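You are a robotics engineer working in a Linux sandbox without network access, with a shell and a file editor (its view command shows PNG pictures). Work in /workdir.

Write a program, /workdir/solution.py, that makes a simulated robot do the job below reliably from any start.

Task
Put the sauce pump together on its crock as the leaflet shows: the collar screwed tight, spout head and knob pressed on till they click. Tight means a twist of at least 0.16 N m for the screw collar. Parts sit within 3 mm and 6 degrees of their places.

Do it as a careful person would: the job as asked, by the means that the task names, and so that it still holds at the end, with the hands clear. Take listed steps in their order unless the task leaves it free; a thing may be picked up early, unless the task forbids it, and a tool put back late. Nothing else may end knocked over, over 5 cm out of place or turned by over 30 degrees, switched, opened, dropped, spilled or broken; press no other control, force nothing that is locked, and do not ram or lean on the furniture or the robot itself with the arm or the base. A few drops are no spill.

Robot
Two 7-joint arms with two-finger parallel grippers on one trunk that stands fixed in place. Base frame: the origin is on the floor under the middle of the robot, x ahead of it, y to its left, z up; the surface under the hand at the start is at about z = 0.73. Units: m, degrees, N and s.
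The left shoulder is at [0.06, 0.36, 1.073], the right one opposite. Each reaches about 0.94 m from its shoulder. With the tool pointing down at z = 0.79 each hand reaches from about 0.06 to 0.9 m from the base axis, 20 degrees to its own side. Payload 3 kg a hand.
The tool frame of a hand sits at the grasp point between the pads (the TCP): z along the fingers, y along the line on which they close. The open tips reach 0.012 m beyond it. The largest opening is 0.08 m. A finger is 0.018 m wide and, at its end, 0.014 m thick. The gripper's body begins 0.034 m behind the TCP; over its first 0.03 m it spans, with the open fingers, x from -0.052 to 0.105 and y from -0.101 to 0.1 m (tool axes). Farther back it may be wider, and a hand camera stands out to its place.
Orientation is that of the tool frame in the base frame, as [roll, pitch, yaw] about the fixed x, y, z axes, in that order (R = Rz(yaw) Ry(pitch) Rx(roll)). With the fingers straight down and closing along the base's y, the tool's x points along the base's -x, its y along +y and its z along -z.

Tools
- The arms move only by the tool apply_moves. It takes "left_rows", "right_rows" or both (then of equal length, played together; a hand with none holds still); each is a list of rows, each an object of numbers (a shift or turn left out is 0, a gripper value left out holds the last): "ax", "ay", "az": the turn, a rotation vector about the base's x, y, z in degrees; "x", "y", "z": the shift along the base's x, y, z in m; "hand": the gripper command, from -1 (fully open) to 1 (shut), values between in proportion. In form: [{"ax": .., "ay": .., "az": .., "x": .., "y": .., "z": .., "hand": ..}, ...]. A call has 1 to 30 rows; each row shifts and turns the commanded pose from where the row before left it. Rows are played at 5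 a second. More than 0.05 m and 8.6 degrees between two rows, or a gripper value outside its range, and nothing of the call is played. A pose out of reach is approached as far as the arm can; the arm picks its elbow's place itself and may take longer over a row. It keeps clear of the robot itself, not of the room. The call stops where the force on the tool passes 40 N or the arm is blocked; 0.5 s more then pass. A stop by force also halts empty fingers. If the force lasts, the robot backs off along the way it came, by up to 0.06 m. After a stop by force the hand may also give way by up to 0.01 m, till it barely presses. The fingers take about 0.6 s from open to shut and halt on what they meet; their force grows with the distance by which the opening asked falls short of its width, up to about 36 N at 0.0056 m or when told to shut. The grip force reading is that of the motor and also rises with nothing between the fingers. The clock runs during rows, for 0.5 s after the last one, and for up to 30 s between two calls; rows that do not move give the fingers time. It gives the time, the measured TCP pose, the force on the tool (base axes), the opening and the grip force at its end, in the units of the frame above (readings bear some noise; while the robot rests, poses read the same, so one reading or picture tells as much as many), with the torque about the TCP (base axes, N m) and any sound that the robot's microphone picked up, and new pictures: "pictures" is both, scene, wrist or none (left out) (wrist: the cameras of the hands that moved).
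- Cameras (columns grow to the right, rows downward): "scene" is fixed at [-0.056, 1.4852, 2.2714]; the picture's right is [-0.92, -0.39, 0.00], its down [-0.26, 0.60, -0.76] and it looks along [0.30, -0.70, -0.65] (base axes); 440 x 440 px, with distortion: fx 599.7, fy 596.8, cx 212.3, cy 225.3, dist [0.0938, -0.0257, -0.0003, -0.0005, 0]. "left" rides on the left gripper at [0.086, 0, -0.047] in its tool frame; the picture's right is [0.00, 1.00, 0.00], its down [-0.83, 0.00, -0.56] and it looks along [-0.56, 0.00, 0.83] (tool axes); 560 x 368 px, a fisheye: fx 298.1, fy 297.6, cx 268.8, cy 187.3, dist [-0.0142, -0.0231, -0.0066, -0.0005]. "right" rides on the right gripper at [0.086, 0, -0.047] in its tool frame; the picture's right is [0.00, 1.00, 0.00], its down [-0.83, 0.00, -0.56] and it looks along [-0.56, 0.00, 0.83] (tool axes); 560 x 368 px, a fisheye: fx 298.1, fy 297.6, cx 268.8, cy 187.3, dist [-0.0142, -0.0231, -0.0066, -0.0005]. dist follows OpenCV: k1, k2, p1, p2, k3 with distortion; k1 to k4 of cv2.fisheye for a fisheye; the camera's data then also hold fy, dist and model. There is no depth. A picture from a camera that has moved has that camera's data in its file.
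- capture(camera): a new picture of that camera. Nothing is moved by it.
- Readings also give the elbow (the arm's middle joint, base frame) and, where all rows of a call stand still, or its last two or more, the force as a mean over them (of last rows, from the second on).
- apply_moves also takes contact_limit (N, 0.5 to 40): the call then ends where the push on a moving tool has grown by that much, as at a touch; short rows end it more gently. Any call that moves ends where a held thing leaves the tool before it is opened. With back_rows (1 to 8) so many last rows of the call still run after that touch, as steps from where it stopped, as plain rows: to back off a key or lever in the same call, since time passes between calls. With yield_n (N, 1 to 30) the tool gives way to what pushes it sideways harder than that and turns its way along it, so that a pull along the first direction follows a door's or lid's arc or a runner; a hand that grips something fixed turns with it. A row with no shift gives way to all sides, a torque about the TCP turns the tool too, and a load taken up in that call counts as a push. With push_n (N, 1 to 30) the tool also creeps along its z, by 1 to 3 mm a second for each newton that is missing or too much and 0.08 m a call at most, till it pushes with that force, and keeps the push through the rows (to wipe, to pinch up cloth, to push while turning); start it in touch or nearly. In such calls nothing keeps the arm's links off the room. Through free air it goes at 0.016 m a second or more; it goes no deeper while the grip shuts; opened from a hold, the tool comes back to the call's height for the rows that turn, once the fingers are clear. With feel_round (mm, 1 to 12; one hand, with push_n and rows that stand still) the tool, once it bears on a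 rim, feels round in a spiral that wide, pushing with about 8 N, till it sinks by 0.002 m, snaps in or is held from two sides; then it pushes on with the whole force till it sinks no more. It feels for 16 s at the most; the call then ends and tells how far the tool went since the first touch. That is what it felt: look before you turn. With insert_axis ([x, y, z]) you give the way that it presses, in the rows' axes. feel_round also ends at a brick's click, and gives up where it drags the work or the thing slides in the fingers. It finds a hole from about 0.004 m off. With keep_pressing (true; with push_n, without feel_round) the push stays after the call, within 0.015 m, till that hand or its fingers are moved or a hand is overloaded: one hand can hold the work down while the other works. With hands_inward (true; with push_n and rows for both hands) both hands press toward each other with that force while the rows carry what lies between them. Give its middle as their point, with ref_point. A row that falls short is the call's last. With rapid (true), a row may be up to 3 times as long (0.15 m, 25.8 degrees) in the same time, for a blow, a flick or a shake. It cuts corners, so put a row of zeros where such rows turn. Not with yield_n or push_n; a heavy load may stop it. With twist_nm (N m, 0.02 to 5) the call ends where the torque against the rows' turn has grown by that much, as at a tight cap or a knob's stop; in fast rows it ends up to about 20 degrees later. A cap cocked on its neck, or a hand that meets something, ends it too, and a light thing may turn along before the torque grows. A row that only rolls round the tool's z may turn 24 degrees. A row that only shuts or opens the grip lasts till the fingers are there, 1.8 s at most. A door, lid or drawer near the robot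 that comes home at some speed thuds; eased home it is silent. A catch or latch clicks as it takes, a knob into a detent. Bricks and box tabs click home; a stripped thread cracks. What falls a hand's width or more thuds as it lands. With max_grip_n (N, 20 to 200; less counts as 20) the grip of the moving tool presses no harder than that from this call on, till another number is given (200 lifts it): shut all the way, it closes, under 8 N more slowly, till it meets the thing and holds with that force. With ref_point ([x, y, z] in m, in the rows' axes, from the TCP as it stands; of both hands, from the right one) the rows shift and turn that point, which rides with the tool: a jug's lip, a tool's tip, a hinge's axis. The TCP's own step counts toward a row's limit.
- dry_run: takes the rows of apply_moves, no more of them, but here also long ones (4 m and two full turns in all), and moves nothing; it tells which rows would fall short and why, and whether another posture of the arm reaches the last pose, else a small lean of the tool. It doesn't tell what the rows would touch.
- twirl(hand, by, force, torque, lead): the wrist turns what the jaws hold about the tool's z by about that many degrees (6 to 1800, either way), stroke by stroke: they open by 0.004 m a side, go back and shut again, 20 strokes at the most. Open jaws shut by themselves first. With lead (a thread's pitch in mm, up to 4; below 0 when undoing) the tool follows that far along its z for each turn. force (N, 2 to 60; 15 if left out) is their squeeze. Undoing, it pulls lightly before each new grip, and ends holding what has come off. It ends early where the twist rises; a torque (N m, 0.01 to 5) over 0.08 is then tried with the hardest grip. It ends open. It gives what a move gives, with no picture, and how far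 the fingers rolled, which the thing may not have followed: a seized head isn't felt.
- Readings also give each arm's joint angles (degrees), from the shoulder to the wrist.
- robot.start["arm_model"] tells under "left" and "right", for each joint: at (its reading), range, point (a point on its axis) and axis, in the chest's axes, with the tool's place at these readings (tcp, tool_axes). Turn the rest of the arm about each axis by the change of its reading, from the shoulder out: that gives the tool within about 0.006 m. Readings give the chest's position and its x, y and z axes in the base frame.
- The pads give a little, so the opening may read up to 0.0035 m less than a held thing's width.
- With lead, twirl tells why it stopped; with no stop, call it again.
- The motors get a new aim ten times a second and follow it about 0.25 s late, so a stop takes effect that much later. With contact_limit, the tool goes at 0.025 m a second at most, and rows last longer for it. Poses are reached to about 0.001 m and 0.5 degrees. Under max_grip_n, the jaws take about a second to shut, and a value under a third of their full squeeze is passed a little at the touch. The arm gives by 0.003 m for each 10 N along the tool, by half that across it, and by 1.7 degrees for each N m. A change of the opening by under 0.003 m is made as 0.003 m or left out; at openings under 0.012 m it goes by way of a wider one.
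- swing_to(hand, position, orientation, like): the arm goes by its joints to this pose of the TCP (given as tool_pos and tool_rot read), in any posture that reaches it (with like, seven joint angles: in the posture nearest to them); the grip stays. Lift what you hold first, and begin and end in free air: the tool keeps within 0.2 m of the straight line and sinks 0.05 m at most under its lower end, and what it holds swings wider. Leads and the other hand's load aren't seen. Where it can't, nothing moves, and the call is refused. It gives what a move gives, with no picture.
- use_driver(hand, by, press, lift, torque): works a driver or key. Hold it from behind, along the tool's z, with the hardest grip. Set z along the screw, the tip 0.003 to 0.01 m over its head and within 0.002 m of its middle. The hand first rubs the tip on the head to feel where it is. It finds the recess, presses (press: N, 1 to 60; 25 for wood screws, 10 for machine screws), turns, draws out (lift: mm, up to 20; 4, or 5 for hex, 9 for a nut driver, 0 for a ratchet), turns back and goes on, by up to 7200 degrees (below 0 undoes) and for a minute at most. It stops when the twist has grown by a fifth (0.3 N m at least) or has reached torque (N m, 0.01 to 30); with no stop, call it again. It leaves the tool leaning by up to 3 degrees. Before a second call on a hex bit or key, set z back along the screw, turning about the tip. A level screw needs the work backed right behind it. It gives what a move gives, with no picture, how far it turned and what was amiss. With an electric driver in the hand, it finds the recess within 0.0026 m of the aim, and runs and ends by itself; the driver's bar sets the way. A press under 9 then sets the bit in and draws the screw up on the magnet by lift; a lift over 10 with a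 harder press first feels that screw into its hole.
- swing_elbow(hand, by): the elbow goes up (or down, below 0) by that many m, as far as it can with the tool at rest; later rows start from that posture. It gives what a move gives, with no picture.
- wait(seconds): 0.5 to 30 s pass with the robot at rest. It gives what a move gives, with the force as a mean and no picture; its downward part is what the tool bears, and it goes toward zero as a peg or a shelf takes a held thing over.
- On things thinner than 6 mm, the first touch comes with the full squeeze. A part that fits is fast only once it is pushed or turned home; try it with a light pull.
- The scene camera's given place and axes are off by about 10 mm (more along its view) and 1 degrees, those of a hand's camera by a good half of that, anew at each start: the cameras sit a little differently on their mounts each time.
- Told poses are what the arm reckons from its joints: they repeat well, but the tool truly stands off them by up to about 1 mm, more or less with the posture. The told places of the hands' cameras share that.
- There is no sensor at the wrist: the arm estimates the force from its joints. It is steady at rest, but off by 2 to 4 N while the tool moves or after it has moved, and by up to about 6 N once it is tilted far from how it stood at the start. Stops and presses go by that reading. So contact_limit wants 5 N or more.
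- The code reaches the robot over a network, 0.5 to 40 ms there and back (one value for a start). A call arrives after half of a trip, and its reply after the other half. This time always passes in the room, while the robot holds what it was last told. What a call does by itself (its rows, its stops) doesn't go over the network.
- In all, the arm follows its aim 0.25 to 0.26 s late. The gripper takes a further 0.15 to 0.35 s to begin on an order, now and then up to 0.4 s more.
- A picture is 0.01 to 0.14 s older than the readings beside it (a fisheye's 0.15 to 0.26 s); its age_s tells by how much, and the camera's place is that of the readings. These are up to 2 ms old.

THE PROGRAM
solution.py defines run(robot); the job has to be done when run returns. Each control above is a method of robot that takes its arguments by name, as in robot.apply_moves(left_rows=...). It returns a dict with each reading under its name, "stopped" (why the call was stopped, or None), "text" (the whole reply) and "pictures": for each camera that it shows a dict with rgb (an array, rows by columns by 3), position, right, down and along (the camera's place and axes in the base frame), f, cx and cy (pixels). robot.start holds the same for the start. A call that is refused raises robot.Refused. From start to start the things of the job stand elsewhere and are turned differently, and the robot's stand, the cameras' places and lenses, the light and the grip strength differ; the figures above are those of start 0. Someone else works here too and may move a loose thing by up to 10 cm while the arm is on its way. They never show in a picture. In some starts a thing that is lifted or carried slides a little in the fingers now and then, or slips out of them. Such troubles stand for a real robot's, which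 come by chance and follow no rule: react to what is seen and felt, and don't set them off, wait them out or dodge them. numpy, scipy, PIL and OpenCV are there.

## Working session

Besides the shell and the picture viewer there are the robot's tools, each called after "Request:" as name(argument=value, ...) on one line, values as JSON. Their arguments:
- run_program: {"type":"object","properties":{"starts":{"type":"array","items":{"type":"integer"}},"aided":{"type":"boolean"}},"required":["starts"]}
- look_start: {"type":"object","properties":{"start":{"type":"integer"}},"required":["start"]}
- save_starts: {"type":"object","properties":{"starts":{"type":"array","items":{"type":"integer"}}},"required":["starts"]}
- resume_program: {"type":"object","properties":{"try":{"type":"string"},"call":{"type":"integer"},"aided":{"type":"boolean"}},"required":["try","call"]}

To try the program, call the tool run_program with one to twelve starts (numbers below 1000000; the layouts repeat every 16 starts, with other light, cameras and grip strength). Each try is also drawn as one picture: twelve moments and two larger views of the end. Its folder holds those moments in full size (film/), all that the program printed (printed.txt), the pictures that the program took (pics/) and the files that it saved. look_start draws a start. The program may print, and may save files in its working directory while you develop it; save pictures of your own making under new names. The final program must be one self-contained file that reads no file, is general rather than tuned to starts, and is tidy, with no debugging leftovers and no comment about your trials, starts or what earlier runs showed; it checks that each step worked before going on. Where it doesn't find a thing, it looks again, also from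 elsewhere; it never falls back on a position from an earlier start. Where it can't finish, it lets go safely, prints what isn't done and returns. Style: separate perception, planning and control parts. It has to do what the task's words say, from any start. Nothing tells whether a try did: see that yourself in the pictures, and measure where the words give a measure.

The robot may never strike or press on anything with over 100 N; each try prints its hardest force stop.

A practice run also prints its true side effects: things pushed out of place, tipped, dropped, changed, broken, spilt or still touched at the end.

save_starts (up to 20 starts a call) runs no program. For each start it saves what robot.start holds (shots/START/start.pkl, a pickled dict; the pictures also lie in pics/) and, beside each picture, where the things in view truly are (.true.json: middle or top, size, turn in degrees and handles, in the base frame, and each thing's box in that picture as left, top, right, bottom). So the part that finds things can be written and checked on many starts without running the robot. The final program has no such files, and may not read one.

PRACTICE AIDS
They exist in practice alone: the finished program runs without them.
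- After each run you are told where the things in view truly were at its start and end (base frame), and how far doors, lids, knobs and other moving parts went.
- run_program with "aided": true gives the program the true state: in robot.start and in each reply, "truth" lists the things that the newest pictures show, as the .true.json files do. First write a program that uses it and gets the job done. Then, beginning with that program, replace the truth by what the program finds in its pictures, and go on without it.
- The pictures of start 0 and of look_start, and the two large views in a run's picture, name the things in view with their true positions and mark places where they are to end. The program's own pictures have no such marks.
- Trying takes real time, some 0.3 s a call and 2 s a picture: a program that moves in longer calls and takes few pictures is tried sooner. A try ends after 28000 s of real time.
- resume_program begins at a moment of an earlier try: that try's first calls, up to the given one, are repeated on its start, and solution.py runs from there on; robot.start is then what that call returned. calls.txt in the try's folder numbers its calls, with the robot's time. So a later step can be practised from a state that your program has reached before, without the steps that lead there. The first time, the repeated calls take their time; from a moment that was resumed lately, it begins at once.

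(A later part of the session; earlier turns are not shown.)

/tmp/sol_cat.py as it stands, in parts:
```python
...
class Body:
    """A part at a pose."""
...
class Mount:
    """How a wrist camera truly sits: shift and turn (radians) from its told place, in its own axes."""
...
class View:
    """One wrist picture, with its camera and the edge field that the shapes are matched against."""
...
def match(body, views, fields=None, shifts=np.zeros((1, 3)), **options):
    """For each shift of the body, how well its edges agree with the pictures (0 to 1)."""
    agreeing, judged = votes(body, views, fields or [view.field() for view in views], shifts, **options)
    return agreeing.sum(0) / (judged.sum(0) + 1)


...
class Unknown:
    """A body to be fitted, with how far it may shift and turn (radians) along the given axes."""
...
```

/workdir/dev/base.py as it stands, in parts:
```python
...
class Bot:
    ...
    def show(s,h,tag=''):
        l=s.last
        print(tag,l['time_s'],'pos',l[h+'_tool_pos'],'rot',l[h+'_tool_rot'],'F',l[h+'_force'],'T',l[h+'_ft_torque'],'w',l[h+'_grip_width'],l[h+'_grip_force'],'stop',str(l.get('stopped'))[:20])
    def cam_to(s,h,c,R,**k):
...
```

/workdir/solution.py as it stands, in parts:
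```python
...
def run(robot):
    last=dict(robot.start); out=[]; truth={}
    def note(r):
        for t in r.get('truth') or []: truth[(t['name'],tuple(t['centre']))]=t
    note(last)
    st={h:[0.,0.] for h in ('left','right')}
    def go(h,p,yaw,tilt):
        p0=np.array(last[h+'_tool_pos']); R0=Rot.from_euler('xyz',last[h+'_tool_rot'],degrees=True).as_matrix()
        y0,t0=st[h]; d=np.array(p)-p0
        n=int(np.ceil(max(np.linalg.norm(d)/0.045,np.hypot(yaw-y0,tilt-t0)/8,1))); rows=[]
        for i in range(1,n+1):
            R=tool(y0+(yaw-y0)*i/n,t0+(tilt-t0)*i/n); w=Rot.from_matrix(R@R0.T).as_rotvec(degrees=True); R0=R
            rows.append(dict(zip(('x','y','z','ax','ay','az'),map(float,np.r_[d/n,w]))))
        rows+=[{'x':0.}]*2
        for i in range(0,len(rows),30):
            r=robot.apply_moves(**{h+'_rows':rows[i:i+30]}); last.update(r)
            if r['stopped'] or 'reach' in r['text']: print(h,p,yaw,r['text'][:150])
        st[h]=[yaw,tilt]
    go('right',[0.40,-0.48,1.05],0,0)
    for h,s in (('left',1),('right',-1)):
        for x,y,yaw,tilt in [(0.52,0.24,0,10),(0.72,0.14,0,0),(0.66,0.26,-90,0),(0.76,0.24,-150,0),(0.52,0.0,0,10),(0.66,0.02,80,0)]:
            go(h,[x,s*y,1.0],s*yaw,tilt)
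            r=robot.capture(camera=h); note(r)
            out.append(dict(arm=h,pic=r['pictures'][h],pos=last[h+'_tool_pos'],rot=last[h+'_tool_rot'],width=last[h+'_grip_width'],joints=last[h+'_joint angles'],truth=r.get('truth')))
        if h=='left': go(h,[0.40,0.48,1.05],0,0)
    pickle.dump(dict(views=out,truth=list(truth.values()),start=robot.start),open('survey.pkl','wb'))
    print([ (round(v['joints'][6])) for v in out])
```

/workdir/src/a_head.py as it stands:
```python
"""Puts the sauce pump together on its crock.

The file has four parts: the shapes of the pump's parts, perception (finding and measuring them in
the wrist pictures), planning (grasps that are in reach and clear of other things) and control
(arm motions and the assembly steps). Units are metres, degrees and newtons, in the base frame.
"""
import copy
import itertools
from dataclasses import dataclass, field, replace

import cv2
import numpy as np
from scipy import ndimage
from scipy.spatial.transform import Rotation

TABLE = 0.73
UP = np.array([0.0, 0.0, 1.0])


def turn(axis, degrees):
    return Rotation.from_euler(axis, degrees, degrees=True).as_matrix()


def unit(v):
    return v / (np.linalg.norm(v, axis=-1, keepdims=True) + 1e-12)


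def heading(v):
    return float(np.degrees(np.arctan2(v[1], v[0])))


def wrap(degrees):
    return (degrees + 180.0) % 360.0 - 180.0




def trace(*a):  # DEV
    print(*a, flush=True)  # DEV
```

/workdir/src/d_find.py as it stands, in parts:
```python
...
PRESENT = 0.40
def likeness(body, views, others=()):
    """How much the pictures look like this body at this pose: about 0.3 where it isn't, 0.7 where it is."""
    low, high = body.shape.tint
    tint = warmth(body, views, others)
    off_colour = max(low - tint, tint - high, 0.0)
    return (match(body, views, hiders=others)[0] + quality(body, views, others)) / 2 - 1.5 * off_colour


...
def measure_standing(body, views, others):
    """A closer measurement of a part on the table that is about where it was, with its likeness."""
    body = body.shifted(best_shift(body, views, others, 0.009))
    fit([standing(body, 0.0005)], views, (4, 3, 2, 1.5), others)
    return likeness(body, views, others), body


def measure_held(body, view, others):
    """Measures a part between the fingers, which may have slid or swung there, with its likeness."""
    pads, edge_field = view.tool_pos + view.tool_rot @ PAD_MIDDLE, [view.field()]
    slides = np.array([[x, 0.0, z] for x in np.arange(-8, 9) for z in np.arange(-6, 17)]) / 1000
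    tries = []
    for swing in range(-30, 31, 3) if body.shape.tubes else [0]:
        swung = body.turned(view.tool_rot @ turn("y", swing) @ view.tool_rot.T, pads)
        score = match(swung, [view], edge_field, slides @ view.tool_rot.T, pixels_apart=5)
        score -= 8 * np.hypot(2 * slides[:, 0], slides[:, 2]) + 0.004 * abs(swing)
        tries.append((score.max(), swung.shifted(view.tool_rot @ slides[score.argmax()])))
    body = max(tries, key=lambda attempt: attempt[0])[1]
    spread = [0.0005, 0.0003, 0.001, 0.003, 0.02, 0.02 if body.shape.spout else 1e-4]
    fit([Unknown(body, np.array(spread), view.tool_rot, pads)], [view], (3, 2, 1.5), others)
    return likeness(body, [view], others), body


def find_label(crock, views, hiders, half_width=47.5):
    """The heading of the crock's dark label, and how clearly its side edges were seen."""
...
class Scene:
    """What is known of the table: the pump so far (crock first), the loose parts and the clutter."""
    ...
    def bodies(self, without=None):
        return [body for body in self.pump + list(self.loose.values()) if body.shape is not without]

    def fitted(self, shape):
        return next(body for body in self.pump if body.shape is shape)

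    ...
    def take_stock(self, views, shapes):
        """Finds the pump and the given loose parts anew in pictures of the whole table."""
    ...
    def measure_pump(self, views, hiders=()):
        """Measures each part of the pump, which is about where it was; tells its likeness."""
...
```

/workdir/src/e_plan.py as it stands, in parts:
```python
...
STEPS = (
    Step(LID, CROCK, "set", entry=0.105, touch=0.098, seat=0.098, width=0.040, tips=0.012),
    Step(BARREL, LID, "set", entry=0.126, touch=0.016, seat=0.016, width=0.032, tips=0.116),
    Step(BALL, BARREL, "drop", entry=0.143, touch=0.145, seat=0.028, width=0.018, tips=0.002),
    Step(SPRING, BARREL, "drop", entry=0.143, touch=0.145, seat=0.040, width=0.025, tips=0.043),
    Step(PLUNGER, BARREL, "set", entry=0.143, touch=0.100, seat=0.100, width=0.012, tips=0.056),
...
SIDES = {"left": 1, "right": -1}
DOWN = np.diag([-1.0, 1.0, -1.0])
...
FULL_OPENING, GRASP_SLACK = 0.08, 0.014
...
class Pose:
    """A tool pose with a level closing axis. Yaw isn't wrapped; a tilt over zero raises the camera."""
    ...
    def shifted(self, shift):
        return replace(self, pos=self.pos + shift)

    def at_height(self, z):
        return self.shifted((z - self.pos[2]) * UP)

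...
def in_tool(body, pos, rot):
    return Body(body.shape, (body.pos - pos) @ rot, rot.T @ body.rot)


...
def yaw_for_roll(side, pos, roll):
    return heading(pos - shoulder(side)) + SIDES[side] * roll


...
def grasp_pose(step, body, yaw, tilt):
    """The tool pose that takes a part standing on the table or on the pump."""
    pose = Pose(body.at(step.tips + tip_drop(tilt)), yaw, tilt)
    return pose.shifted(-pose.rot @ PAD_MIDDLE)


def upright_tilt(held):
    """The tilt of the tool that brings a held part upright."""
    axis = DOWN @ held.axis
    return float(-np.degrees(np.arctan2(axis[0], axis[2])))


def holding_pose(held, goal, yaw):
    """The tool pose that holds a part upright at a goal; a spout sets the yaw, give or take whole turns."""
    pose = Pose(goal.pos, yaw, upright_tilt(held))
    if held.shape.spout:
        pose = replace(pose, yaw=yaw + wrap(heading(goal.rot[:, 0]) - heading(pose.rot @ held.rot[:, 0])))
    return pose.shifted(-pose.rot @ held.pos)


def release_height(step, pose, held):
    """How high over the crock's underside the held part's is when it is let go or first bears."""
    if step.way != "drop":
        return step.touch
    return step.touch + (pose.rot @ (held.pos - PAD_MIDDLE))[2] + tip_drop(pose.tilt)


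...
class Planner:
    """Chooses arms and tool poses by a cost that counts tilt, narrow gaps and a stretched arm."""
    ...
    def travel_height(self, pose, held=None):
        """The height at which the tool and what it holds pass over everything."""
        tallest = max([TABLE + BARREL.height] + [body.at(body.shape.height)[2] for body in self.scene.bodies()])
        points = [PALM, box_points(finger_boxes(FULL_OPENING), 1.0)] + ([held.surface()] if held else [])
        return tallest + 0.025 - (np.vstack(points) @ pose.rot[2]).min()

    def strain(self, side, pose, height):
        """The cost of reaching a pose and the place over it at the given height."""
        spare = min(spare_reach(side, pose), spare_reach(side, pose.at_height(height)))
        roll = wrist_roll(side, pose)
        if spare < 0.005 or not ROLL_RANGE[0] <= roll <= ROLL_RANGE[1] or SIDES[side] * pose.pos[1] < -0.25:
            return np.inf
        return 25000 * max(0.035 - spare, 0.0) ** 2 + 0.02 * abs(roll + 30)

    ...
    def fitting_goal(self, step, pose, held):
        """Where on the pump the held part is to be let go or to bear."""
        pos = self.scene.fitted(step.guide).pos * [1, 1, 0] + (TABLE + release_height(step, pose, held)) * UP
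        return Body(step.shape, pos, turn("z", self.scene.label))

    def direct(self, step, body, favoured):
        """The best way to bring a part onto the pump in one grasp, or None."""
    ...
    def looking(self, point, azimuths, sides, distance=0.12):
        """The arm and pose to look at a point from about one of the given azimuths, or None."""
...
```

```bash
cd /workdir; cat >> src/e_plan.py <<'E'

    def screwing(self, collar):
        """The arm that best reaches a collar from straight above, or None."""
        poses = {side: Pose(collar.at(0.04), yaw_for_roll(side, collar.pos, -30)) for side in SIDES}
        costs = {side: self.strain(side, pose, self.travel_height(pose)) for side, pose in poses.items()}
        side = min(costs, key=costs.get)
        return side if np.isfinite(costs[side]) else None
E
cat > src/f_ctrl.py <<'E'


# ======================================================================================
# Control
# ======================================================================================

class Setback(Exception):
    """Something went otherwise than planned."""


class Arm:
    """One arm with its gripper and wrist camera."""

    def __init__(self, robot, side):
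        self.robot, self.side, self.mount = robot, side, Mount()
        self.held = None    # the part between the fingers, in the tool frame
        self.read(robot.start)

    def read(self, reply):
        def get(name):
            return np.array(reply[f"{self.side}_{name}"])

        self.pos, self.rot = get("tool_pos"), Rotation.from_euler("xyz", get("tool_rot"), degrees=True).as_matrix()
        self.force, self.torque, self.opening = get("force"), get("ft_torque"), float(get("grip_width"))
        self.roll, self.reply = get("joint angles")[6], reply

    @property
    def pose(self):
        level, about = self.rot @ DOWN, yaw_for_roll(self.side, self.pos, self.roll)
        tilt = np.degrees(np.arctan2(-level[2, 0], level[2, 2]))
        return Pose(self.pos, about + wrap(heading(level[:, 1]) - 90 - about), tilt)

    @property
    def load(self):
        """Where the held part is."""
        return Body(self.held.shape, self.pos + self.rot @ self.held.pos, self.rot @ self.held.rot)

    def heard(self, sound):
        return any(line.startswith("heard") and sound in line for line in self.reply["text"].splitlines())

    def play(self, rows, **options):
        """Plays rows; tells whether they all ran. Raises if the held part is lost on the way."""
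        for first in range(0, len(rows), 30):
            self.read(self.robot.apply_moves(**{f"{self.side}_rows": rows[first:first + 30]}, **options))
            if self.held and not self.holds():
                name, self.held = self.held.shape.name, None
                raise Setback(f"the {name} slipped out of the fingers")
            if self.reply["stopped"]:
                return False
        return True

    def holds(self):
        return self.opening > self.held_width - 0.005

    def move(self, goal, step=0.04, opening=None, **options):
        """Goes straight to a pose; tells whether nothing stopped it."""
        start, rot = self.pose, self.rot
        shift, yaw, tilt = goal.pos - start.pos, goal.yaw - start.yaw, goal.tilt - start.tilt
        count = int(max(np.linalg.norm(shift) / step, np.hypot(yaw, tilt) / 7.5)) + 1
        rows = []
        for share in np.arange(1, count + 1) / count:
            before, rot = rot, Pose(start.pos, start.yaw + share * yaw, start.tilt + share * tilt).rot
            values = np.r_[shift / count, Rotation.from_matrix(rot @ before.T).as_rotvec(degrees=True)]
            rows.append(dict(zip(("x", "y", "z", "ax", "ay", "az"), map(float, values))))
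        if opening is not None:
            rows[0]["hand"] = 1 - 2 * opening / FULL_OPENING
        return self.play(rows, **options)

    def go(self, goal, step=0.04, **options):
        """Goes to a pose through what should be free air."""
        for _ in range(3):
            if not self.move(goal, step, **options):
                raise Setback(f"the {self.side} arm was stopped: {self.reply['stopped']}")
            if np.linalg.norm(self.pos - goal.pos) < 0.003 and abs(self.pose.yaw - goal.yaw) < 2:
                return
        raise Setback(f"the {self.side} arm doesn't reach {goal.pos.round(3)}")

    def shut(self):
        self.play([{"hand": 1.0}])

    def open(self, opening):
        self.held = None
        self.play([{"hand": 1 - 2 * min(opening, FULL_OPENING) / FULL_OPENING}])

    def hold(self, body):
        self.held, self.held_width = in_tool(body, self.pos, self.rot), self.opening

    def look(self):
        self.play([{"x": 0.0}] * 2, pictures="wrist")
        note_view(self)  # DEV
        return View(self.reply["pictures"][self.side], self.mount, self.pos, self.rot, self.opening)


class Job:
    """Carries out the leaflet's steps, checking each, and starts a step anew after a setback."""
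    STATIONS = ((0.52, 0.24, 0, 10), (0.72, 0.14, 0, 0), (0.66, 0.26, -90, 0),
                (0.76, 0.24, -150, 0), (0.52, 0.0, 0, 10), (0.66, 0.02, 80, 0))
    PROBES = np.array([(0, 0), (0, 0), (1, 0), (-1, 0), (0, 1), (0, -1), (2, 0), (-2, 0)]) * 0.0013

    def __init__(self, robot):
        self.arms = {side: Arm(robot, side) for side in SIDES}
        self.arm = self.arms["right"]
        self.scene = Scene()
        self.planner = Planner(self.scene)
        self.todo = list(STEPS)

    # ---- getting about

    def rise(self, least=0.0):
        pose = self.arm.pose
        height = max(self.planner.travel_height(pose, self.arm.held), least)
        if pose.pos[2] < height - 0.003:
            self.arm.move(pose.at_height(min(pose.pos[2] + 0.02, height)), step=0.01)
            self.arm.move(pose.at_height(height))

    def travel(self, goal, opening=None):
        """Brings the tool over a pose, clear of everything on the way."""
        height = max(self.planner.travel_height(goal, self.arm.held), goal.pos[2])
        self.rise()
        self.arm.go(goal.at_height(height), opening=opening)

    def park(self):
        self.rise(0.98)
        self.arm.go(Pose(np.array([0.38, 0.48 * SIDES[self.arm.side], 1.08])), opening=FULL_OPENING)

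    def use(self, side):
        if side != self.arm.side:
            self.park()
            self.arm = self.arms[side]
        return self.arm

    def look_at(self, point, azimuths, sides=None, distance=0.12):
        way = self.planner.looking(point, azimuths, sides or [self.arm.side], distance)
        if way is None:
            raise Setback(f"no camera gets a view of {point.round(3)}")
        self.use(way[0])
        self.travel(way[1], opening=FULL_OPENING)
        return self.arm.look()

    def survey(self):
        """Looks over the whole table with both cameras and finds the pump and the parts still to be fitted."""
        views = []
        for side in sorted(SIDES, key=lambda side: side == self.arm.side):
            self.use(side)
            for x, y, yaw, tilt in self.STATIONS:
                self.travel(Pose(np.array([x, SIDES[side] * y, 1.0]), SIDES[side] * yaw, tilt), FULL_OPENING)
                views.append(self.arm.look())
        self.scene.take_stock(views, [step.shape for step in self.todo])
        self.scene.label = find_label(self.scene.pump[0], views, self.scene.loose.values())[0]
        for body in self.scene.bodies(): compare("survey", body)  # DEV

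    # ---- taking and putting down

    def check_standing(self, shape, views):
        """Measures a loose part in the newest pictures."""
        others = self.scene.bodies(without=shape)
        score, body = measure_standing(self.scene.loose[shape], views[-1:], others)
        compare(f"stand {score:.2f}", body)  # DEV
        if score < PRESENT - 0.05:
            raise Setback(f"the {shape.name} isn't where it was")
        if len(views) > 1 and np.linalg.norm(body.pos - self.scene.loose[shape].pos) < 0.004:
            body = measure_standing(body, views, others)[1]
            compare(f"  both", body)  # DEV
        self.scene.loose[shape] = Body(shape, body.pos * [1, 1, 0] + TABLE * UP, body.rot)
        return self.scene.loose[shape]

    def take(self, transfer):
        """Measures a part from two sides, grasps it and lifts it."""
        grip, shape, yaw, tilt = transfer.grip, transfer.grip.shape, transfer.grasp.yaw, transfer.grasp.tilt
        trace("TAKE", shape.name, transfer.side, round(yaw), tilt, round(transfer.cost), transfer.spot and transfer.spot.pos)  # DEV
        arm = self.use(transfer.side)
        views = [self.look_at(self.scene.loose[shape].pos, (yaw + 90, yaw - 90), distance=0.10)]
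        grasp = grasp_pose(grip, self.check_standing(shape, views), yaw, tilt)
        self.travel(grasp, opening=grip.width + GRASP_SLACK)
        arm.go(grasp.shifted((shape.height - grip.tips + 0.025) * UP), step=0.015)
        views.append(arm.look())
        body = self.check_standing(shape, views)
        grasp = grasp_pose(grip, body, yaw, tilt)
        for height in (shape.height - grip.tips + 0.006, 0.004, 0.0):
            arm.go(grasp.shifted(height * UP), step=0.004, contact_limit=9)
        arm.shut()
        trace("  grip", arm.opening, (arm.pos - grasp.pos).round(4) * 1000)  # DEV
        if abs(arm.opening - grip.width + 0.001) > 0.003:
            raise Setback(f"the fingers closed to {arm.opening:.4f} m on the {shape.name}")
        across = arm.rot[:, 1]
        arm.hold(body.shifted(across * np.dot(arm.pos - body.pos, across)))
        del self.scene.loose[shape]
        self.check_held(arm.look(), keep=True)  # DEV
        self.rise()

    def check_held(self, view, keep=False):
        arm = self.arm
        score, body = measure_held(arm.load, view, self.scene.bodies())
        held = in_tool(body, arm.pos, arm.rot)
        trace(f"  held {score:.2f} d", ((held.at(0) - arm.held.at(0)) * 1000).round(1), "swing", round(upright_tilt(held) - upright_tilt(arm.held), 1))  # DEV
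        compare("  nominal", arm.load)  # DEV
        if score < PRESENT - 0.1:
            raise Setback(f"the {body.shape.name} doesn't sit in the fingers as it should")
        if not keep and (np.linalg.norm(held.pos - arm.held.pos) > 0.002 or abs(upright_tilt(held) - upright_tilt(arm.held)) > 3):
            arm.held = held

    def put_down(self, transfer):
        """Stands the held part on a free spot of the table."""
        arm, spot = self.arm, transfer.spot
        self.travel(transfer.place)
        self.check_held(arm.look())
        pose = holding_pose(arm.held, spot, transfer.place.yaw)
        arm.go(pose.shifted(0.02 * UP), step=0.02)
        arm.move(pose.shifted(-0.002 * UP), step=0.002, contact_limit=7)
        self.scene.loose[spot.shape] = spot
        arm.open(transfer.grip.width + GRASP_SLACK)
        self.rise()

    def plan(self, step):
        if step.shape not in self.scene.loose:
            raise Setback(f"the {step.shape.name} is nowhere to be seen")
        transfer = self.planner.transfer(step, self.arm.side)
        if transfer is None:
            raise Setback(f"there is no clear way to take the {step.shape.name}")
        return transfer

    def bring_into_reach(self, step):
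        """Moves a part to a better spot if it couldn't well go onto the pump from where it is."""
        transfer = self.plan(step)
        if transfer.spot:
            self.take(transfer)
            self.put_down(transfer)

    # ---- fitting

    def check_pump(self, views):
        score = self.scene.measure_pump(views, [self.arm.load] if self.arm.held else [])
        compare(f"pump {score:.2f}", self.scene.pump[-1])  # DEV
        if score < PRESENT:
            raise Setback("the crock isn't where it was")

    def over_pump(self, step, yaw, height, offset=(0.0, 0.0)):
        """The tool pose that holds the part over its guide, with its underside at this height."""
        goal = self.planner.fitting_goal(step, self.arm.pose, self.arm.held)
        goal = goal.shifted(turn("z", yaw) @ [*offset, TABLE + height - goal.pos[2]])
        return holding_pose(self.arm.held, goal, yaw)

    def sight(self):
        view = self.arm.look()
        self.check_held(view)
        self.check_pump([view])

    def insert(self, step, place):
        """Lowers the held part into or onto the pump, probing round about if it catches on a rim."""
        arm = self.arm
        self.travel(place)
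        self.sight()
        for offset in self.PROBES:
            arm.go(self.over_pump(step, place.yaw, step.entry + 0.012), step=0.01)
            self.sight()
            for height in (0.006, 0.002):
                arm.move(self.over_pump(step, place.yaw, step.entry + height, offset), step=0.003, contact_limit=8)
            depth = release_height(step, arm.pose, arm.held)
            goal = self.over_pump(step, place.yaw, depth - (0.0 if step.way == "drop" else 0.003), offset)
            trace("  aim", ((arm.pos - goal.pos) * 1000).round(1))  # DEV
            if arm.pos[2] - goal.pos[2] < 0.02 or arm.move(goal.shifted(0.012 * UP), step=0.004, contact_limit=8):
                arm.move(goal, step=0.002, contact_limit=8)
            short = arm.load.pos[2] - TABLE - depth
            trace("  short", round(short * 1000, 1), arm.force, bool(arm.reply["stopped"]))  # DEV
            if short < 0.003:
                return
            arm.move(arm.pose.at_height(self.over_pump(step, place.yaw, step.entry + 0.012).pos[2]), step=0.01)
        raise Setback(f"the {step.shape.name} doesn't go onto the {step.guide.name}")

    def snap(self, step):
        """Presses the held part down till it clicks, then eases the push."""
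        arm, pressed, clicked = self.arm, 0.0, False
        rest, start = arm.force[2], arm.pos[2]
        while not clicked and pressed < 0.018 and arm.force[2] - rest < 30:
            arm.play([{"z": -0.001}])
            pressed, clicked = pressed + 0.001, arm.heard("snap") or arm.heard("click")
        trace("  snap", clicked, pressed, round(start - arm.pos[2], 4), arm.force)  # DEV
        arm.play([{"z": float(pressed - (start - arm.pos[2])) / 4}] * 4)
        if not clicked:
            raise Setback(f"the {step.shape.name} didn't click")

    def screw(self, step):
        """Screws the collar down stroke by stroke, pressing so that the lid doesn't turn along, till it's tight."""
        side = self.planner.screwing(self.scene.fitted(COLLAR))
        if side is None:
            raise Setback("no arm reaches the collar from above")
        arm, opening, grip_height = self.use(side), step.width + GRASP_SLACK, None
        for _ in range(9):
            centre = self.scene.fitted(COLLAR).pos
            yaw = max(yaw_for_roll(side, centre, roll) for roll in (-150, 90))
            self.travel(Pose(centre, yaw), opening=opening)
            self.follow_collar([arm.look()])
            rod_top = self.scene.fitted(COLLAR).pos * [1, 1, 0] + (TABLE + step.entry) * UP
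            palm_on_rod = Pose(rod_top - 0.034 * UP, yaw)
            arm.go(palm_on_rod.shifted(0.02 * UP), step=0.015)
            arm.go(palm_on_rod.shifted(0.008 * UP), step=0.004)
            if grip_height is None:
                arm.move(palm_on_rod.shifted(-0.004 * UP), step=0.001, contact_limit=6)
                grip_height = arm.pos[2] + 0.002
            arm.move(palm_on_rod.at_height(grip_height), step=0.002)
            arm.shut()
            if abs(arm.opening - step.width) > 0.004:
                raise Setback("the fingers missed the collar")
            tight = self.stroke()
            arm.play([{"x": 0.0}] * 5, push_n=1, keep_pressing=True)
            arm.open(opening)
            self.rise()
            if tight:
                return
        raise Setback("the collar doesn't come tight")

    def stroke(self):
        """Turns the gripped collar by up to two thirds of a turn; tells whether it came tight."""
        arm, twists = self.arm, []
        arm.play([{"x": 0.0}] * 5, push_n=20, keep_pressing=True)
        z0 = arm.pos[2]  # DEV
        for _ in range(16):
            arm.play([{"az": -7.5}] * 2, push_n=20, keep_pressing=True)
            twists.append(arm.torque[2])
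            if len(twists) >= 3 and np.mean(twists[-3:]) > 0.3:
                break
        trace("  stroke", z0, arm.pos[2], arm.opening, " ".join(f"{t * 100:.0f}" for t in twists))  # DEV
        return np.mean(twists[-3:]) > 0.3

    def follow_collar(self, views):
        height = self.scene.measure_height(COLLAR, views)
        trace("  collar at", round((height - TABLE - 0.112) * 1000, 1))  # DEV
        self.check_pump(views)
        return height

    def read_label(self):
        """Looks at the crock's label from both sides and measures its heading."""
        crock, views = self.scene.pump[0], []
        for aside in (35, -35, 125, -125):
            views.append(self.look_at(crock.pos, [self.scene.label + aside], SIDES, distance=0.18))
            self.check_pump(views[-1:])
            label, clarity = find_label(self.scene.pump[0], views, self.scene.loose.values())
            trace("  label", label, round(clarity, 2), truth_label())  # DEV
            if len(views) > 1 and clarity > 0.4:
                self.scene.label = label
                return views
        raise Setback("the crock's label can't be made out")

    def do(self, step):
        if step.shape is PLUNGER:
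            for later in self.todo[1:]:
                self.bring_into_reach(later)
        if step.shape is HEAD:
            self.read_label()
        self.bring_into_reach(step)
        transfer = self.planner.direct(step, self.scene.loose[step.shape], self.arm.side)
        if transfer is None:
            raise Setback(f"there is no clear way to take the {step.shape.name}")
        self.take(transfer)
        self.insert(step, transfer.place)
        if step.way == "snap":
            self.snap(step)
        body = self.arm.load
        self.arm.open(step.width + 0.010)
        trace("  released", self.arm.heard("thud"))  # DEV
        self.rise()
        if step.way != "drop":
            height = TABLE + (step.touch if step.way == "screw" else step.seat)
            self.scene.pump.append(Body(step.shape, body.pos * [1, 1, 0] + height * UP, turn("z", self.scene.label)))
        self.arm.open(FULL_OPENING)
        view = self.arm.look()
        self.check_pump([view])
        trace("  seated", round(likeness(self.scene.pump[-1], [view], self.scene.bodies()), 2))  # DEV
        if step.way == "screw":
            self.screw(step)

    def run(self):
        self.survey()
        while self.todo:
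            self.do(self.todo[0])
            self.todo.pop(0)
        self.park()


def run(robot):
    robot = recorded(robot)  # DEV
    job = Job(robot)
    try:
        job.run()
    except Setback as setback:
        print("Not done:", setback)
        job.arm.look()  # DEV
        robot.capture(camera="scene")  # DEV
E
python - <<'E'
s=open('/workdir/src/d_find.py').read()
s+='''
    def measure_height(self, shape, views):
        """Measures how high a part of the pump sits, taking it to be centred on the one below."""
        body = self.fitted(shape)
        others = [other for other in self.bodies() if other is not body]
        lifts = np.arange(-0.012, 0.0121, 0.0005)[:, None] * UP
        body.pos = body.pos + lifts[match(body, views, None, lifts, hiders=others).argmax()]
        lifted = body.shifted(0.0)
        fit([Unknown(lifted, np.array([0.0005, 0.0005, 0.003, 1e-4, 1e-4, 1e-4]))], views, (2, 1.5), others)
        body.pos[2] = lifted.pos[2]
        return body.pos[2]
'''
open('/workdir/src/d_find.py','w').write(s)
s=open('/workdir/src/a_head.py').read()
s=s[:s.index("\n\ndef trace(")]
open('/workdir/src/a_head.py','w').write(s)
E
cat > src/y_dev.py <<'E'


import pickle, time
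TRUTH, LOG = {}, []
TRUE_NAMES = {'sauce crock': CROCK, 'crock lid': LID, 'pump barrel': BARREL, 'valve ball': BALL, 'pump spring': SPRING, 'pump plunger': PLUNGER, 'screw collar': COLLAR, 'spout head': HEAD, 'push knob': KNOB}
def trace(*a):
    print(*a, flush=True)
class recorded:
    def __init__(s, robot):
        s.robot, s.start, s.n = robot, robot.start, 0
        s.note(robot.start)
    def note(s, r):
        for t in r.get('truth') or []:
            if t['name'] in TRUE_NAMES:
                sh = TRUE_NAMES[t['name']]; old = TRUTH.get(sh)
                TRUTH[sh] = t
        return r
    def __getattr__(s, name):
        def call(**k):
            r = getattr(s.robot, name)(**k); s.n += 1
            for l in r['text'].split('\n'):
                if not l.startswith(('time_s', 'left_', 'right_', 'chest')) and 'joints allow' not in l and 'changed by as much' not in l and 'picture' not in l and l.strip() and 'snap' not in l:
                    print(f'   >> call {s.n} t={r["time_s"]}', l[:160], flush=True)
            LOG.append(s.n)
            return s.note(r)
        return call
def note_view(arm):
    with open('views.pkl', 'ab') as f:
        pickle.dump(dict(call=len(LOG), arm=arm.side, pic=arm.reply['pictures'][arm.side], pos=arm.pos, rot=arm.rot, width=arm.opening, truth=arm.reply.get('truth'),
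                         mount=dict(arm.mount.__dict__), held=arm.held and (arm.held.shape.name, arm.held.pos, arm.held.rot)), f)
def truth_label():
    return TRUTH and wrap(TRUTH[CROCK]['yaw'] - 90)
def compare(tag, body):
    t = TRUTH.get(body.shape)
    if t is None:
        return print('  ', tag, body.shape.name[:6], body.pos.round(4), f'#{len(LOG)}', flush=True)
    p = np.array([*t['centre'][:2], t['foot_top_z'][0]]); extra = ''; q = body.at(body.shape.height / 2); q[2] = body.pos[2]
    if body.shape.spout:
        p -= 0.0325 * turn('z', t['yaw'] - 90)[:, 0]; extra = f"spin {wrap(heading(body.rot[:, 0]) - t['yaw'] + 90):.1f}"
    if t['tilt']: extra += f" TILT {t['tilt']}"
    print('  ', tag, body.shape.name[:6], 'err', ((q - p) * 1000).round(1), extra, f'#{len(LOG)}', flush=True)
E
cat > build.sh <<'E'
#!/bin/bash
# usage: build.sh dev|final
cd /workdir
if [ "$1" = final ]; then cat src/[a-x]_*.py | grep -v '# DEV$' > solution.py; else cat src/[a-y]_*.py > solution.py; fi
python -m py_compile solution.py && wc -l solution.py
E
chmod +x build.sh; ./build.sh dev
```

```text
1447 solution.py
```

Request:
run_program(starts=[28,24], aided=true)

```text
start 28: the program crashed; ended at 274 s after 169 calls; force stops 0; side effects: pump spring is still touched; picture: runs/016_start28/film.png
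truly, at the start (base frame, m): sauce crock middle [0.662, 0.138, 0.782], turned -27.0 degrees; crock lid middle [0.655, 0.295, 0.744], turned 105.0 degrees; pump barrel middle [0.767, 0.016, 0.794], turned -104.0 degrees; valve ball middle [0.51, 0.055, 0.739], turned -91.0 degrees; pump spring middle [0.743, -0.051, 0.76], turned -133.0 degrees; pump plunger middle [0.627, -0.085, 0.774], turned -87.0 degrees; screw collar middle [0.659, -0.011, 0.747], turned -36.0 degrees; spout head middle [0.51, 0.131, 0.747], turned -59.0 degrees; push knob middle [0.491, 0.266, 0.74], turned -36.0 degrees; large tier middle [0.56, -0.247, 0.743], turned -90.0 degrees; crank grip middle [0.6, 0.475, 0.752], turned -90.0 degrees; small parts board middle [0.55, -0.037, 0.742], turned -90.0 degrees; tier spacer middle [0.54, -0.377, 0.738], turned -90.0 degrees; fountain basin middle [0.73, -0.232, 0.745], turned -90.0 degrees; crank nut middle [0.67, 0.475, 0.741], turned -90.0 degrees; churn crank middle [0.55, 0.585, 0.753], turned -90.0 degrees
truly, at the end (base frame, m): sauce crock middle [0.662, 0.138, 0.782], turned -27.0 degrees; crock lid middle [0.663, 0.137, 0.842], turned 90.0 degrees; pump barrel middle [0.664, 0.137, 0.809], turned -123.0 degrees; pump spring middle [0.665, 0.134, 0.918], turned -120.0 degrees; pump plunger middle [0.627, -0.085, 0.774], turned -87.0 degrees; screw collar middle [0.659, -0.011, 0.747], turned -36.0 degrees; spout head middle [0.51, 0.131, 0.747], turned -59.0 degrees; push knob middle [0.491, 0.266, 0.74], turned -36.0 degrees; leaflet middle [0.935, 0.144, 0.863], turned -85.0 degrees; small parts board middle [0.55, -0.037, 0.742], turned -90.0 degrees; crank grip middle [0.6, 0.475, 0.752], turned -90.0 degrees; crank nut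 middle [0.67, 0.475, 0.741], turned -90.0 degrees; churn crank middle [0.55, 0.585, 0.753], turned -90.0 degrees; fountain basin middle [0.73, -0.232, 0.745], turned -90.0 degrees; can lid middle [0.65, 0.58, 0.743], turned -90.0 degrees; large tier middle [0.56, -0.247, 0.743], turned -90.0 degrees
.62 d [1.2 0.1 0.1] swing -0.2
     nominal spring err [1.1 3.5 0.8]  TILT 7 #127
   pump 0.72 barrel err [3.6 1.8 0. ]  #127
  aim [ 0.1 -0.1 43.6]
  short 41.5 [ 0.5 -0.8  0.1] True
  held 0.62 d [2.6 0.1 1.3] swing -3.0
     nominal spring err [0.8 3.7 1.7]  TILT 9 #133
   pump 0.70 barrel err [3.9 2.7 0. ]  #133
  aim [-0.7  0.6 44.7]
  short 40.7 [0.1 0.2 1. ] True
  held 0.56 d [ 1.9  0.2 -0.2] swing -0.1
     nominal spring err [ 0.7  4.  -0.3]  TILT 7 #139
   pump 0.72 barrel err [3.8 2.7 0. ]  #139
  aim [-0.2  0.2 44.3]
  short 40.7 [0.8 0.1 0.4] True
  held 0.58 d [-0.3  0.1  0.7] swing 0.3
     nominal spring err [ 1.1  4.7 -0.1]  TILT 8 #145
   pump 0.72 barrel err [3.7 3.2 0. ]  #145
  aim [ 0.2  0.3 45.3]
  short 40.2 [ 0.1 -0.3 -0.3] True
  held 0.58 d [3.9 0.1 0.9] swing -3.3
     nominal spring err [ 1.7  4.9 -0.2]  TILT 9 #151
   pump 0.74 barrel err [3.5 3.1 0. ]  #151
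  aim [-0.3 -0.3 45.1]
  short 40.9 [ 0.3 -0.2 -0.5] True
  held 0.62 d [ 0.7 -0.   0.2] swing -0.7
     nominal spring err [ 0.6  3.1 -1.4]  TILT 6 #157
   pump 0.73 barrel err [3.7 3.1 0. ]  #157
  aim [-0.1 -0.1 45.4]
  short 40.3 [ 0.   0.8 -0.1] True
  held 0.56 d [1.7 0.2 0.1] swing -0.7
     nominal spring err [ 1.1  3.2 -1.2]  TILT 7 #163
   pump 0.75 barrel err [3.4 3.4 0. ]  #163
  aim [-0.7  0.3 45.3]
  short 39.9 [1.2 0.6 0.9] True
Not done: the spring doesn't go onto the barrel
Traceback (most recent call last):
  File "solution.py", line 1402, in run
    job.run()
    ~~~~~~~^^
  File "solution.py", line 1393, in run
    self.do(self.todo[0])
    ~~~~~~~^^^^^^^^^^^^^^
  File "solution.py", line 1373, in do
    self.insert(step, transfer.place)
    ~~~~~~~~~~~^^^^^^^^^^^^^^^^^^^^^^
  File "solution.py", line 1286, in insert
    raise Setback(f"the {step.shape.name} doesn't go onto the {step.guide.name}")
<run_path>.Setback: the spring doesn't go onto the barrel

During handling of the above exception, another exception occurred:

Traceback (most recent call last):
  File "solution.py", line 1406, in run
    robot.capture(camera="scene")  # DEV
    ~~~~~~~~~~~~~^^^^^^^^^^^^^^^^
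  File "solution.py", line 1429, in call
    print(f'   >> call {s.n} t={r["time_s"]}', l[:160], flush=True)
                                ~^^^^^^^^^^
KeyError: 'time_s'

start 24: the program crashed; ended at 107 s after 41 calls; force stops 0; side effects: none; picture: runs/016_start24/film.png
truly, at the start (base frame, m): sauce crock middle [0.656, -0.032, 0.782], turned -140.0 degrees; crock lid middle [0.728, 0.134, 0.744], turned 148.0 degrees; pump barrel middle [0.79, -0.137, 0.794], turned 163.0 degrees; valve ball middle [0.532, -0.081, 0.739], turned 30.0 degrees; pump spring middle [0.605, 0.169, 0.76], turned 44.0 degrees; pump plunger middle [0.512, -0.005, 0.774], turned 42.0 degrees; screw collar middle [0.579, 0.094, 0.747], turned -85.0 degrees; spout head middle [0.684, -0.222, 0.747], turned 143.0 degrees; push knob middle [0.494, 0.182, 0.74], turned -172.0 degrees; crank grip middle [0.6, 0.325, 0.752], turned -90.0 degrees; small parts board middle [0.55, -0.188, 0.742], turned -90.0 degrees; churn crank middle [0.55, 0.435, 0.753], turned -90.0 degrees; crank nut middle [0.67, 0.325, 0.741], turned -90.0 degrees; can lid middle [0.65, 0.43, 0.743], turned -90.0 degrees; churn bridge middle [0.65, 0.54, 0.737], turned 0.0 degrees; large tier middle [0.56, -0.397, 0.743], turned -90.0 degrees
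truly, at the end (base frame, m): sauce crock middle [0.656, -0.032, 0.782], turned -140.0 degrees; crock lid middle [0.73, 0.134, 0.744], turned 145.0 degrees; pump barrel middle [0.79, -0.137, 0.794], turned 163.0 degrees; valve ball middle [0.532, -0.081, 0.739], turned 30.0 degrees; pump spring middle [0.605, 0.169, 0.76], turned 44.0 degrees; pump plunger middle [0.512, -0.005, 0.774], turned 42.0 degrees; screw collar middle [0.579, 0.094, 0.747], turned -85.0 degrees; spout head middle [0.684, -0.222, 0.747], turned 143.0 degrees; push knob middle [0.494, 0.182, 0.74], turned -172.0 degrees; crank nut middle [0.67, 0.325, 0.741], turned -90.0 degrees; crank grip middle [0.6, 0.325, 0.752], turned -90.0 degrees; leaflet middle [0.935, -0.069, 0.863], turned -88.0 degrees; can lid middle [0.65, 0.43, 0.743], turned -90.0 degrees; churn crank middle [0.55, 0.435, 0.753], turned -90.0 degrees; tier spacer middle [0.54, -0.528, 0.738], turned -90.0 degrees; small parts board middle [0.55, -0.188, 0.742], turned -90.0 degrees
cands collar [0.78, 0.35, 0.31]
cands knob [0.79, 0.25, 0.25]
cands barrel [0.6, 0.33, 0.19]
cands lid [0.77, 0.61, 0.42]
cands spout head [0.62, 0.0]
cands plunger [0.66, 0.33, 0.22]
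cands spring [0.52, 0.31, 0.27]
cands ball [0.63, 0.42, 0.0]
   survey crock err [-0.3  0.3 -0.3]  #26
   survey collar err [-0.8  0.1  0.1]  #26
   survey knob err [-0.4  0.7  0.2]  #26
   survey barrel err [ 0.3  0.7 -0.6]  #26
   survey lid err [-0.6 -0.2 -0.1]  #26
   survey spout  err [0.4 0.1 0.3] spin -0.8 #26
   survey plunge err [ 0.1 -0.   0.6]  #26
   survey spring err [ 0.2  0.7 -0.4]  #26
   survey ball err [0.3 0.  0.1]  #26
TAKE lid left -50 0 4 None
   stand 0.82 lid err [-0.5 -0.  -0.4]  #29
   stand 0.77 lid err [-0.6 -0.3  0. ]  #32
     both lid err [-0.6 -0.3  0.1]  #32
  grip 0.0388 [0.  0.1 0. ]
  held 0.72 d [ 0.5 -0.5 -0.4] swing -0.5
     nominal lid err [0.5 0.9 0. ]  #37
   >> call 39 t=105.9 stopped in row 3 (left hand): the held thing left the tool; the commanded pose is now the measured one
Not done: the lid slipped out of the fingers
Traceback (most recent call last):
  File "solution.py", line 1402, in run
    job.run()
    ~~~~~~~^^
  File "solution.py", line 1393, in run
    self.do(self.todo[0])
    ~~~~~~~^^^^^^^^^^^^^^
  File "solution.py", line 1372, in do
    self.take(transfer)
    ~~~~~~~~~^^^^^^^^^^
  File "solution.py", line 1207, in take
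    self.rise()
    ~~~~~~~~~^^
  File "solution.py", line 1132, in rise
    self.arm.move(pose.at_height(height))
    ~~~~~~~~~~~~~^^^^^^^^^^^^^^^^^^^^^^^^
  File "solution.py", line 1085, in move
    return self.play(rows, **options)
           ~~~~~~~~~^^^^^^^^^^^^^^^^^
  File "solution.py", line 1065, in play
    raise Setback(f"the {name} slipped out of the fingers")
<run_path>.Setback: the lid slipped out of the fingers

During handling of the above exception, another exception occurred:

Traceback (most recent call last):
  File "solution.py", line 1406, in run
    robot.capture(camera="scene")  # DEV
    ~~~~~~~~~~~~~^^^^^^^^^^^^^^^^
  File "solution.py", line 1429, in call
    print(f'   >> call {s.n} t={r["time_s"]}', l[:160], flush=True)
                                ~^^^^^^^^^^
KeyError: 'time_s'
```

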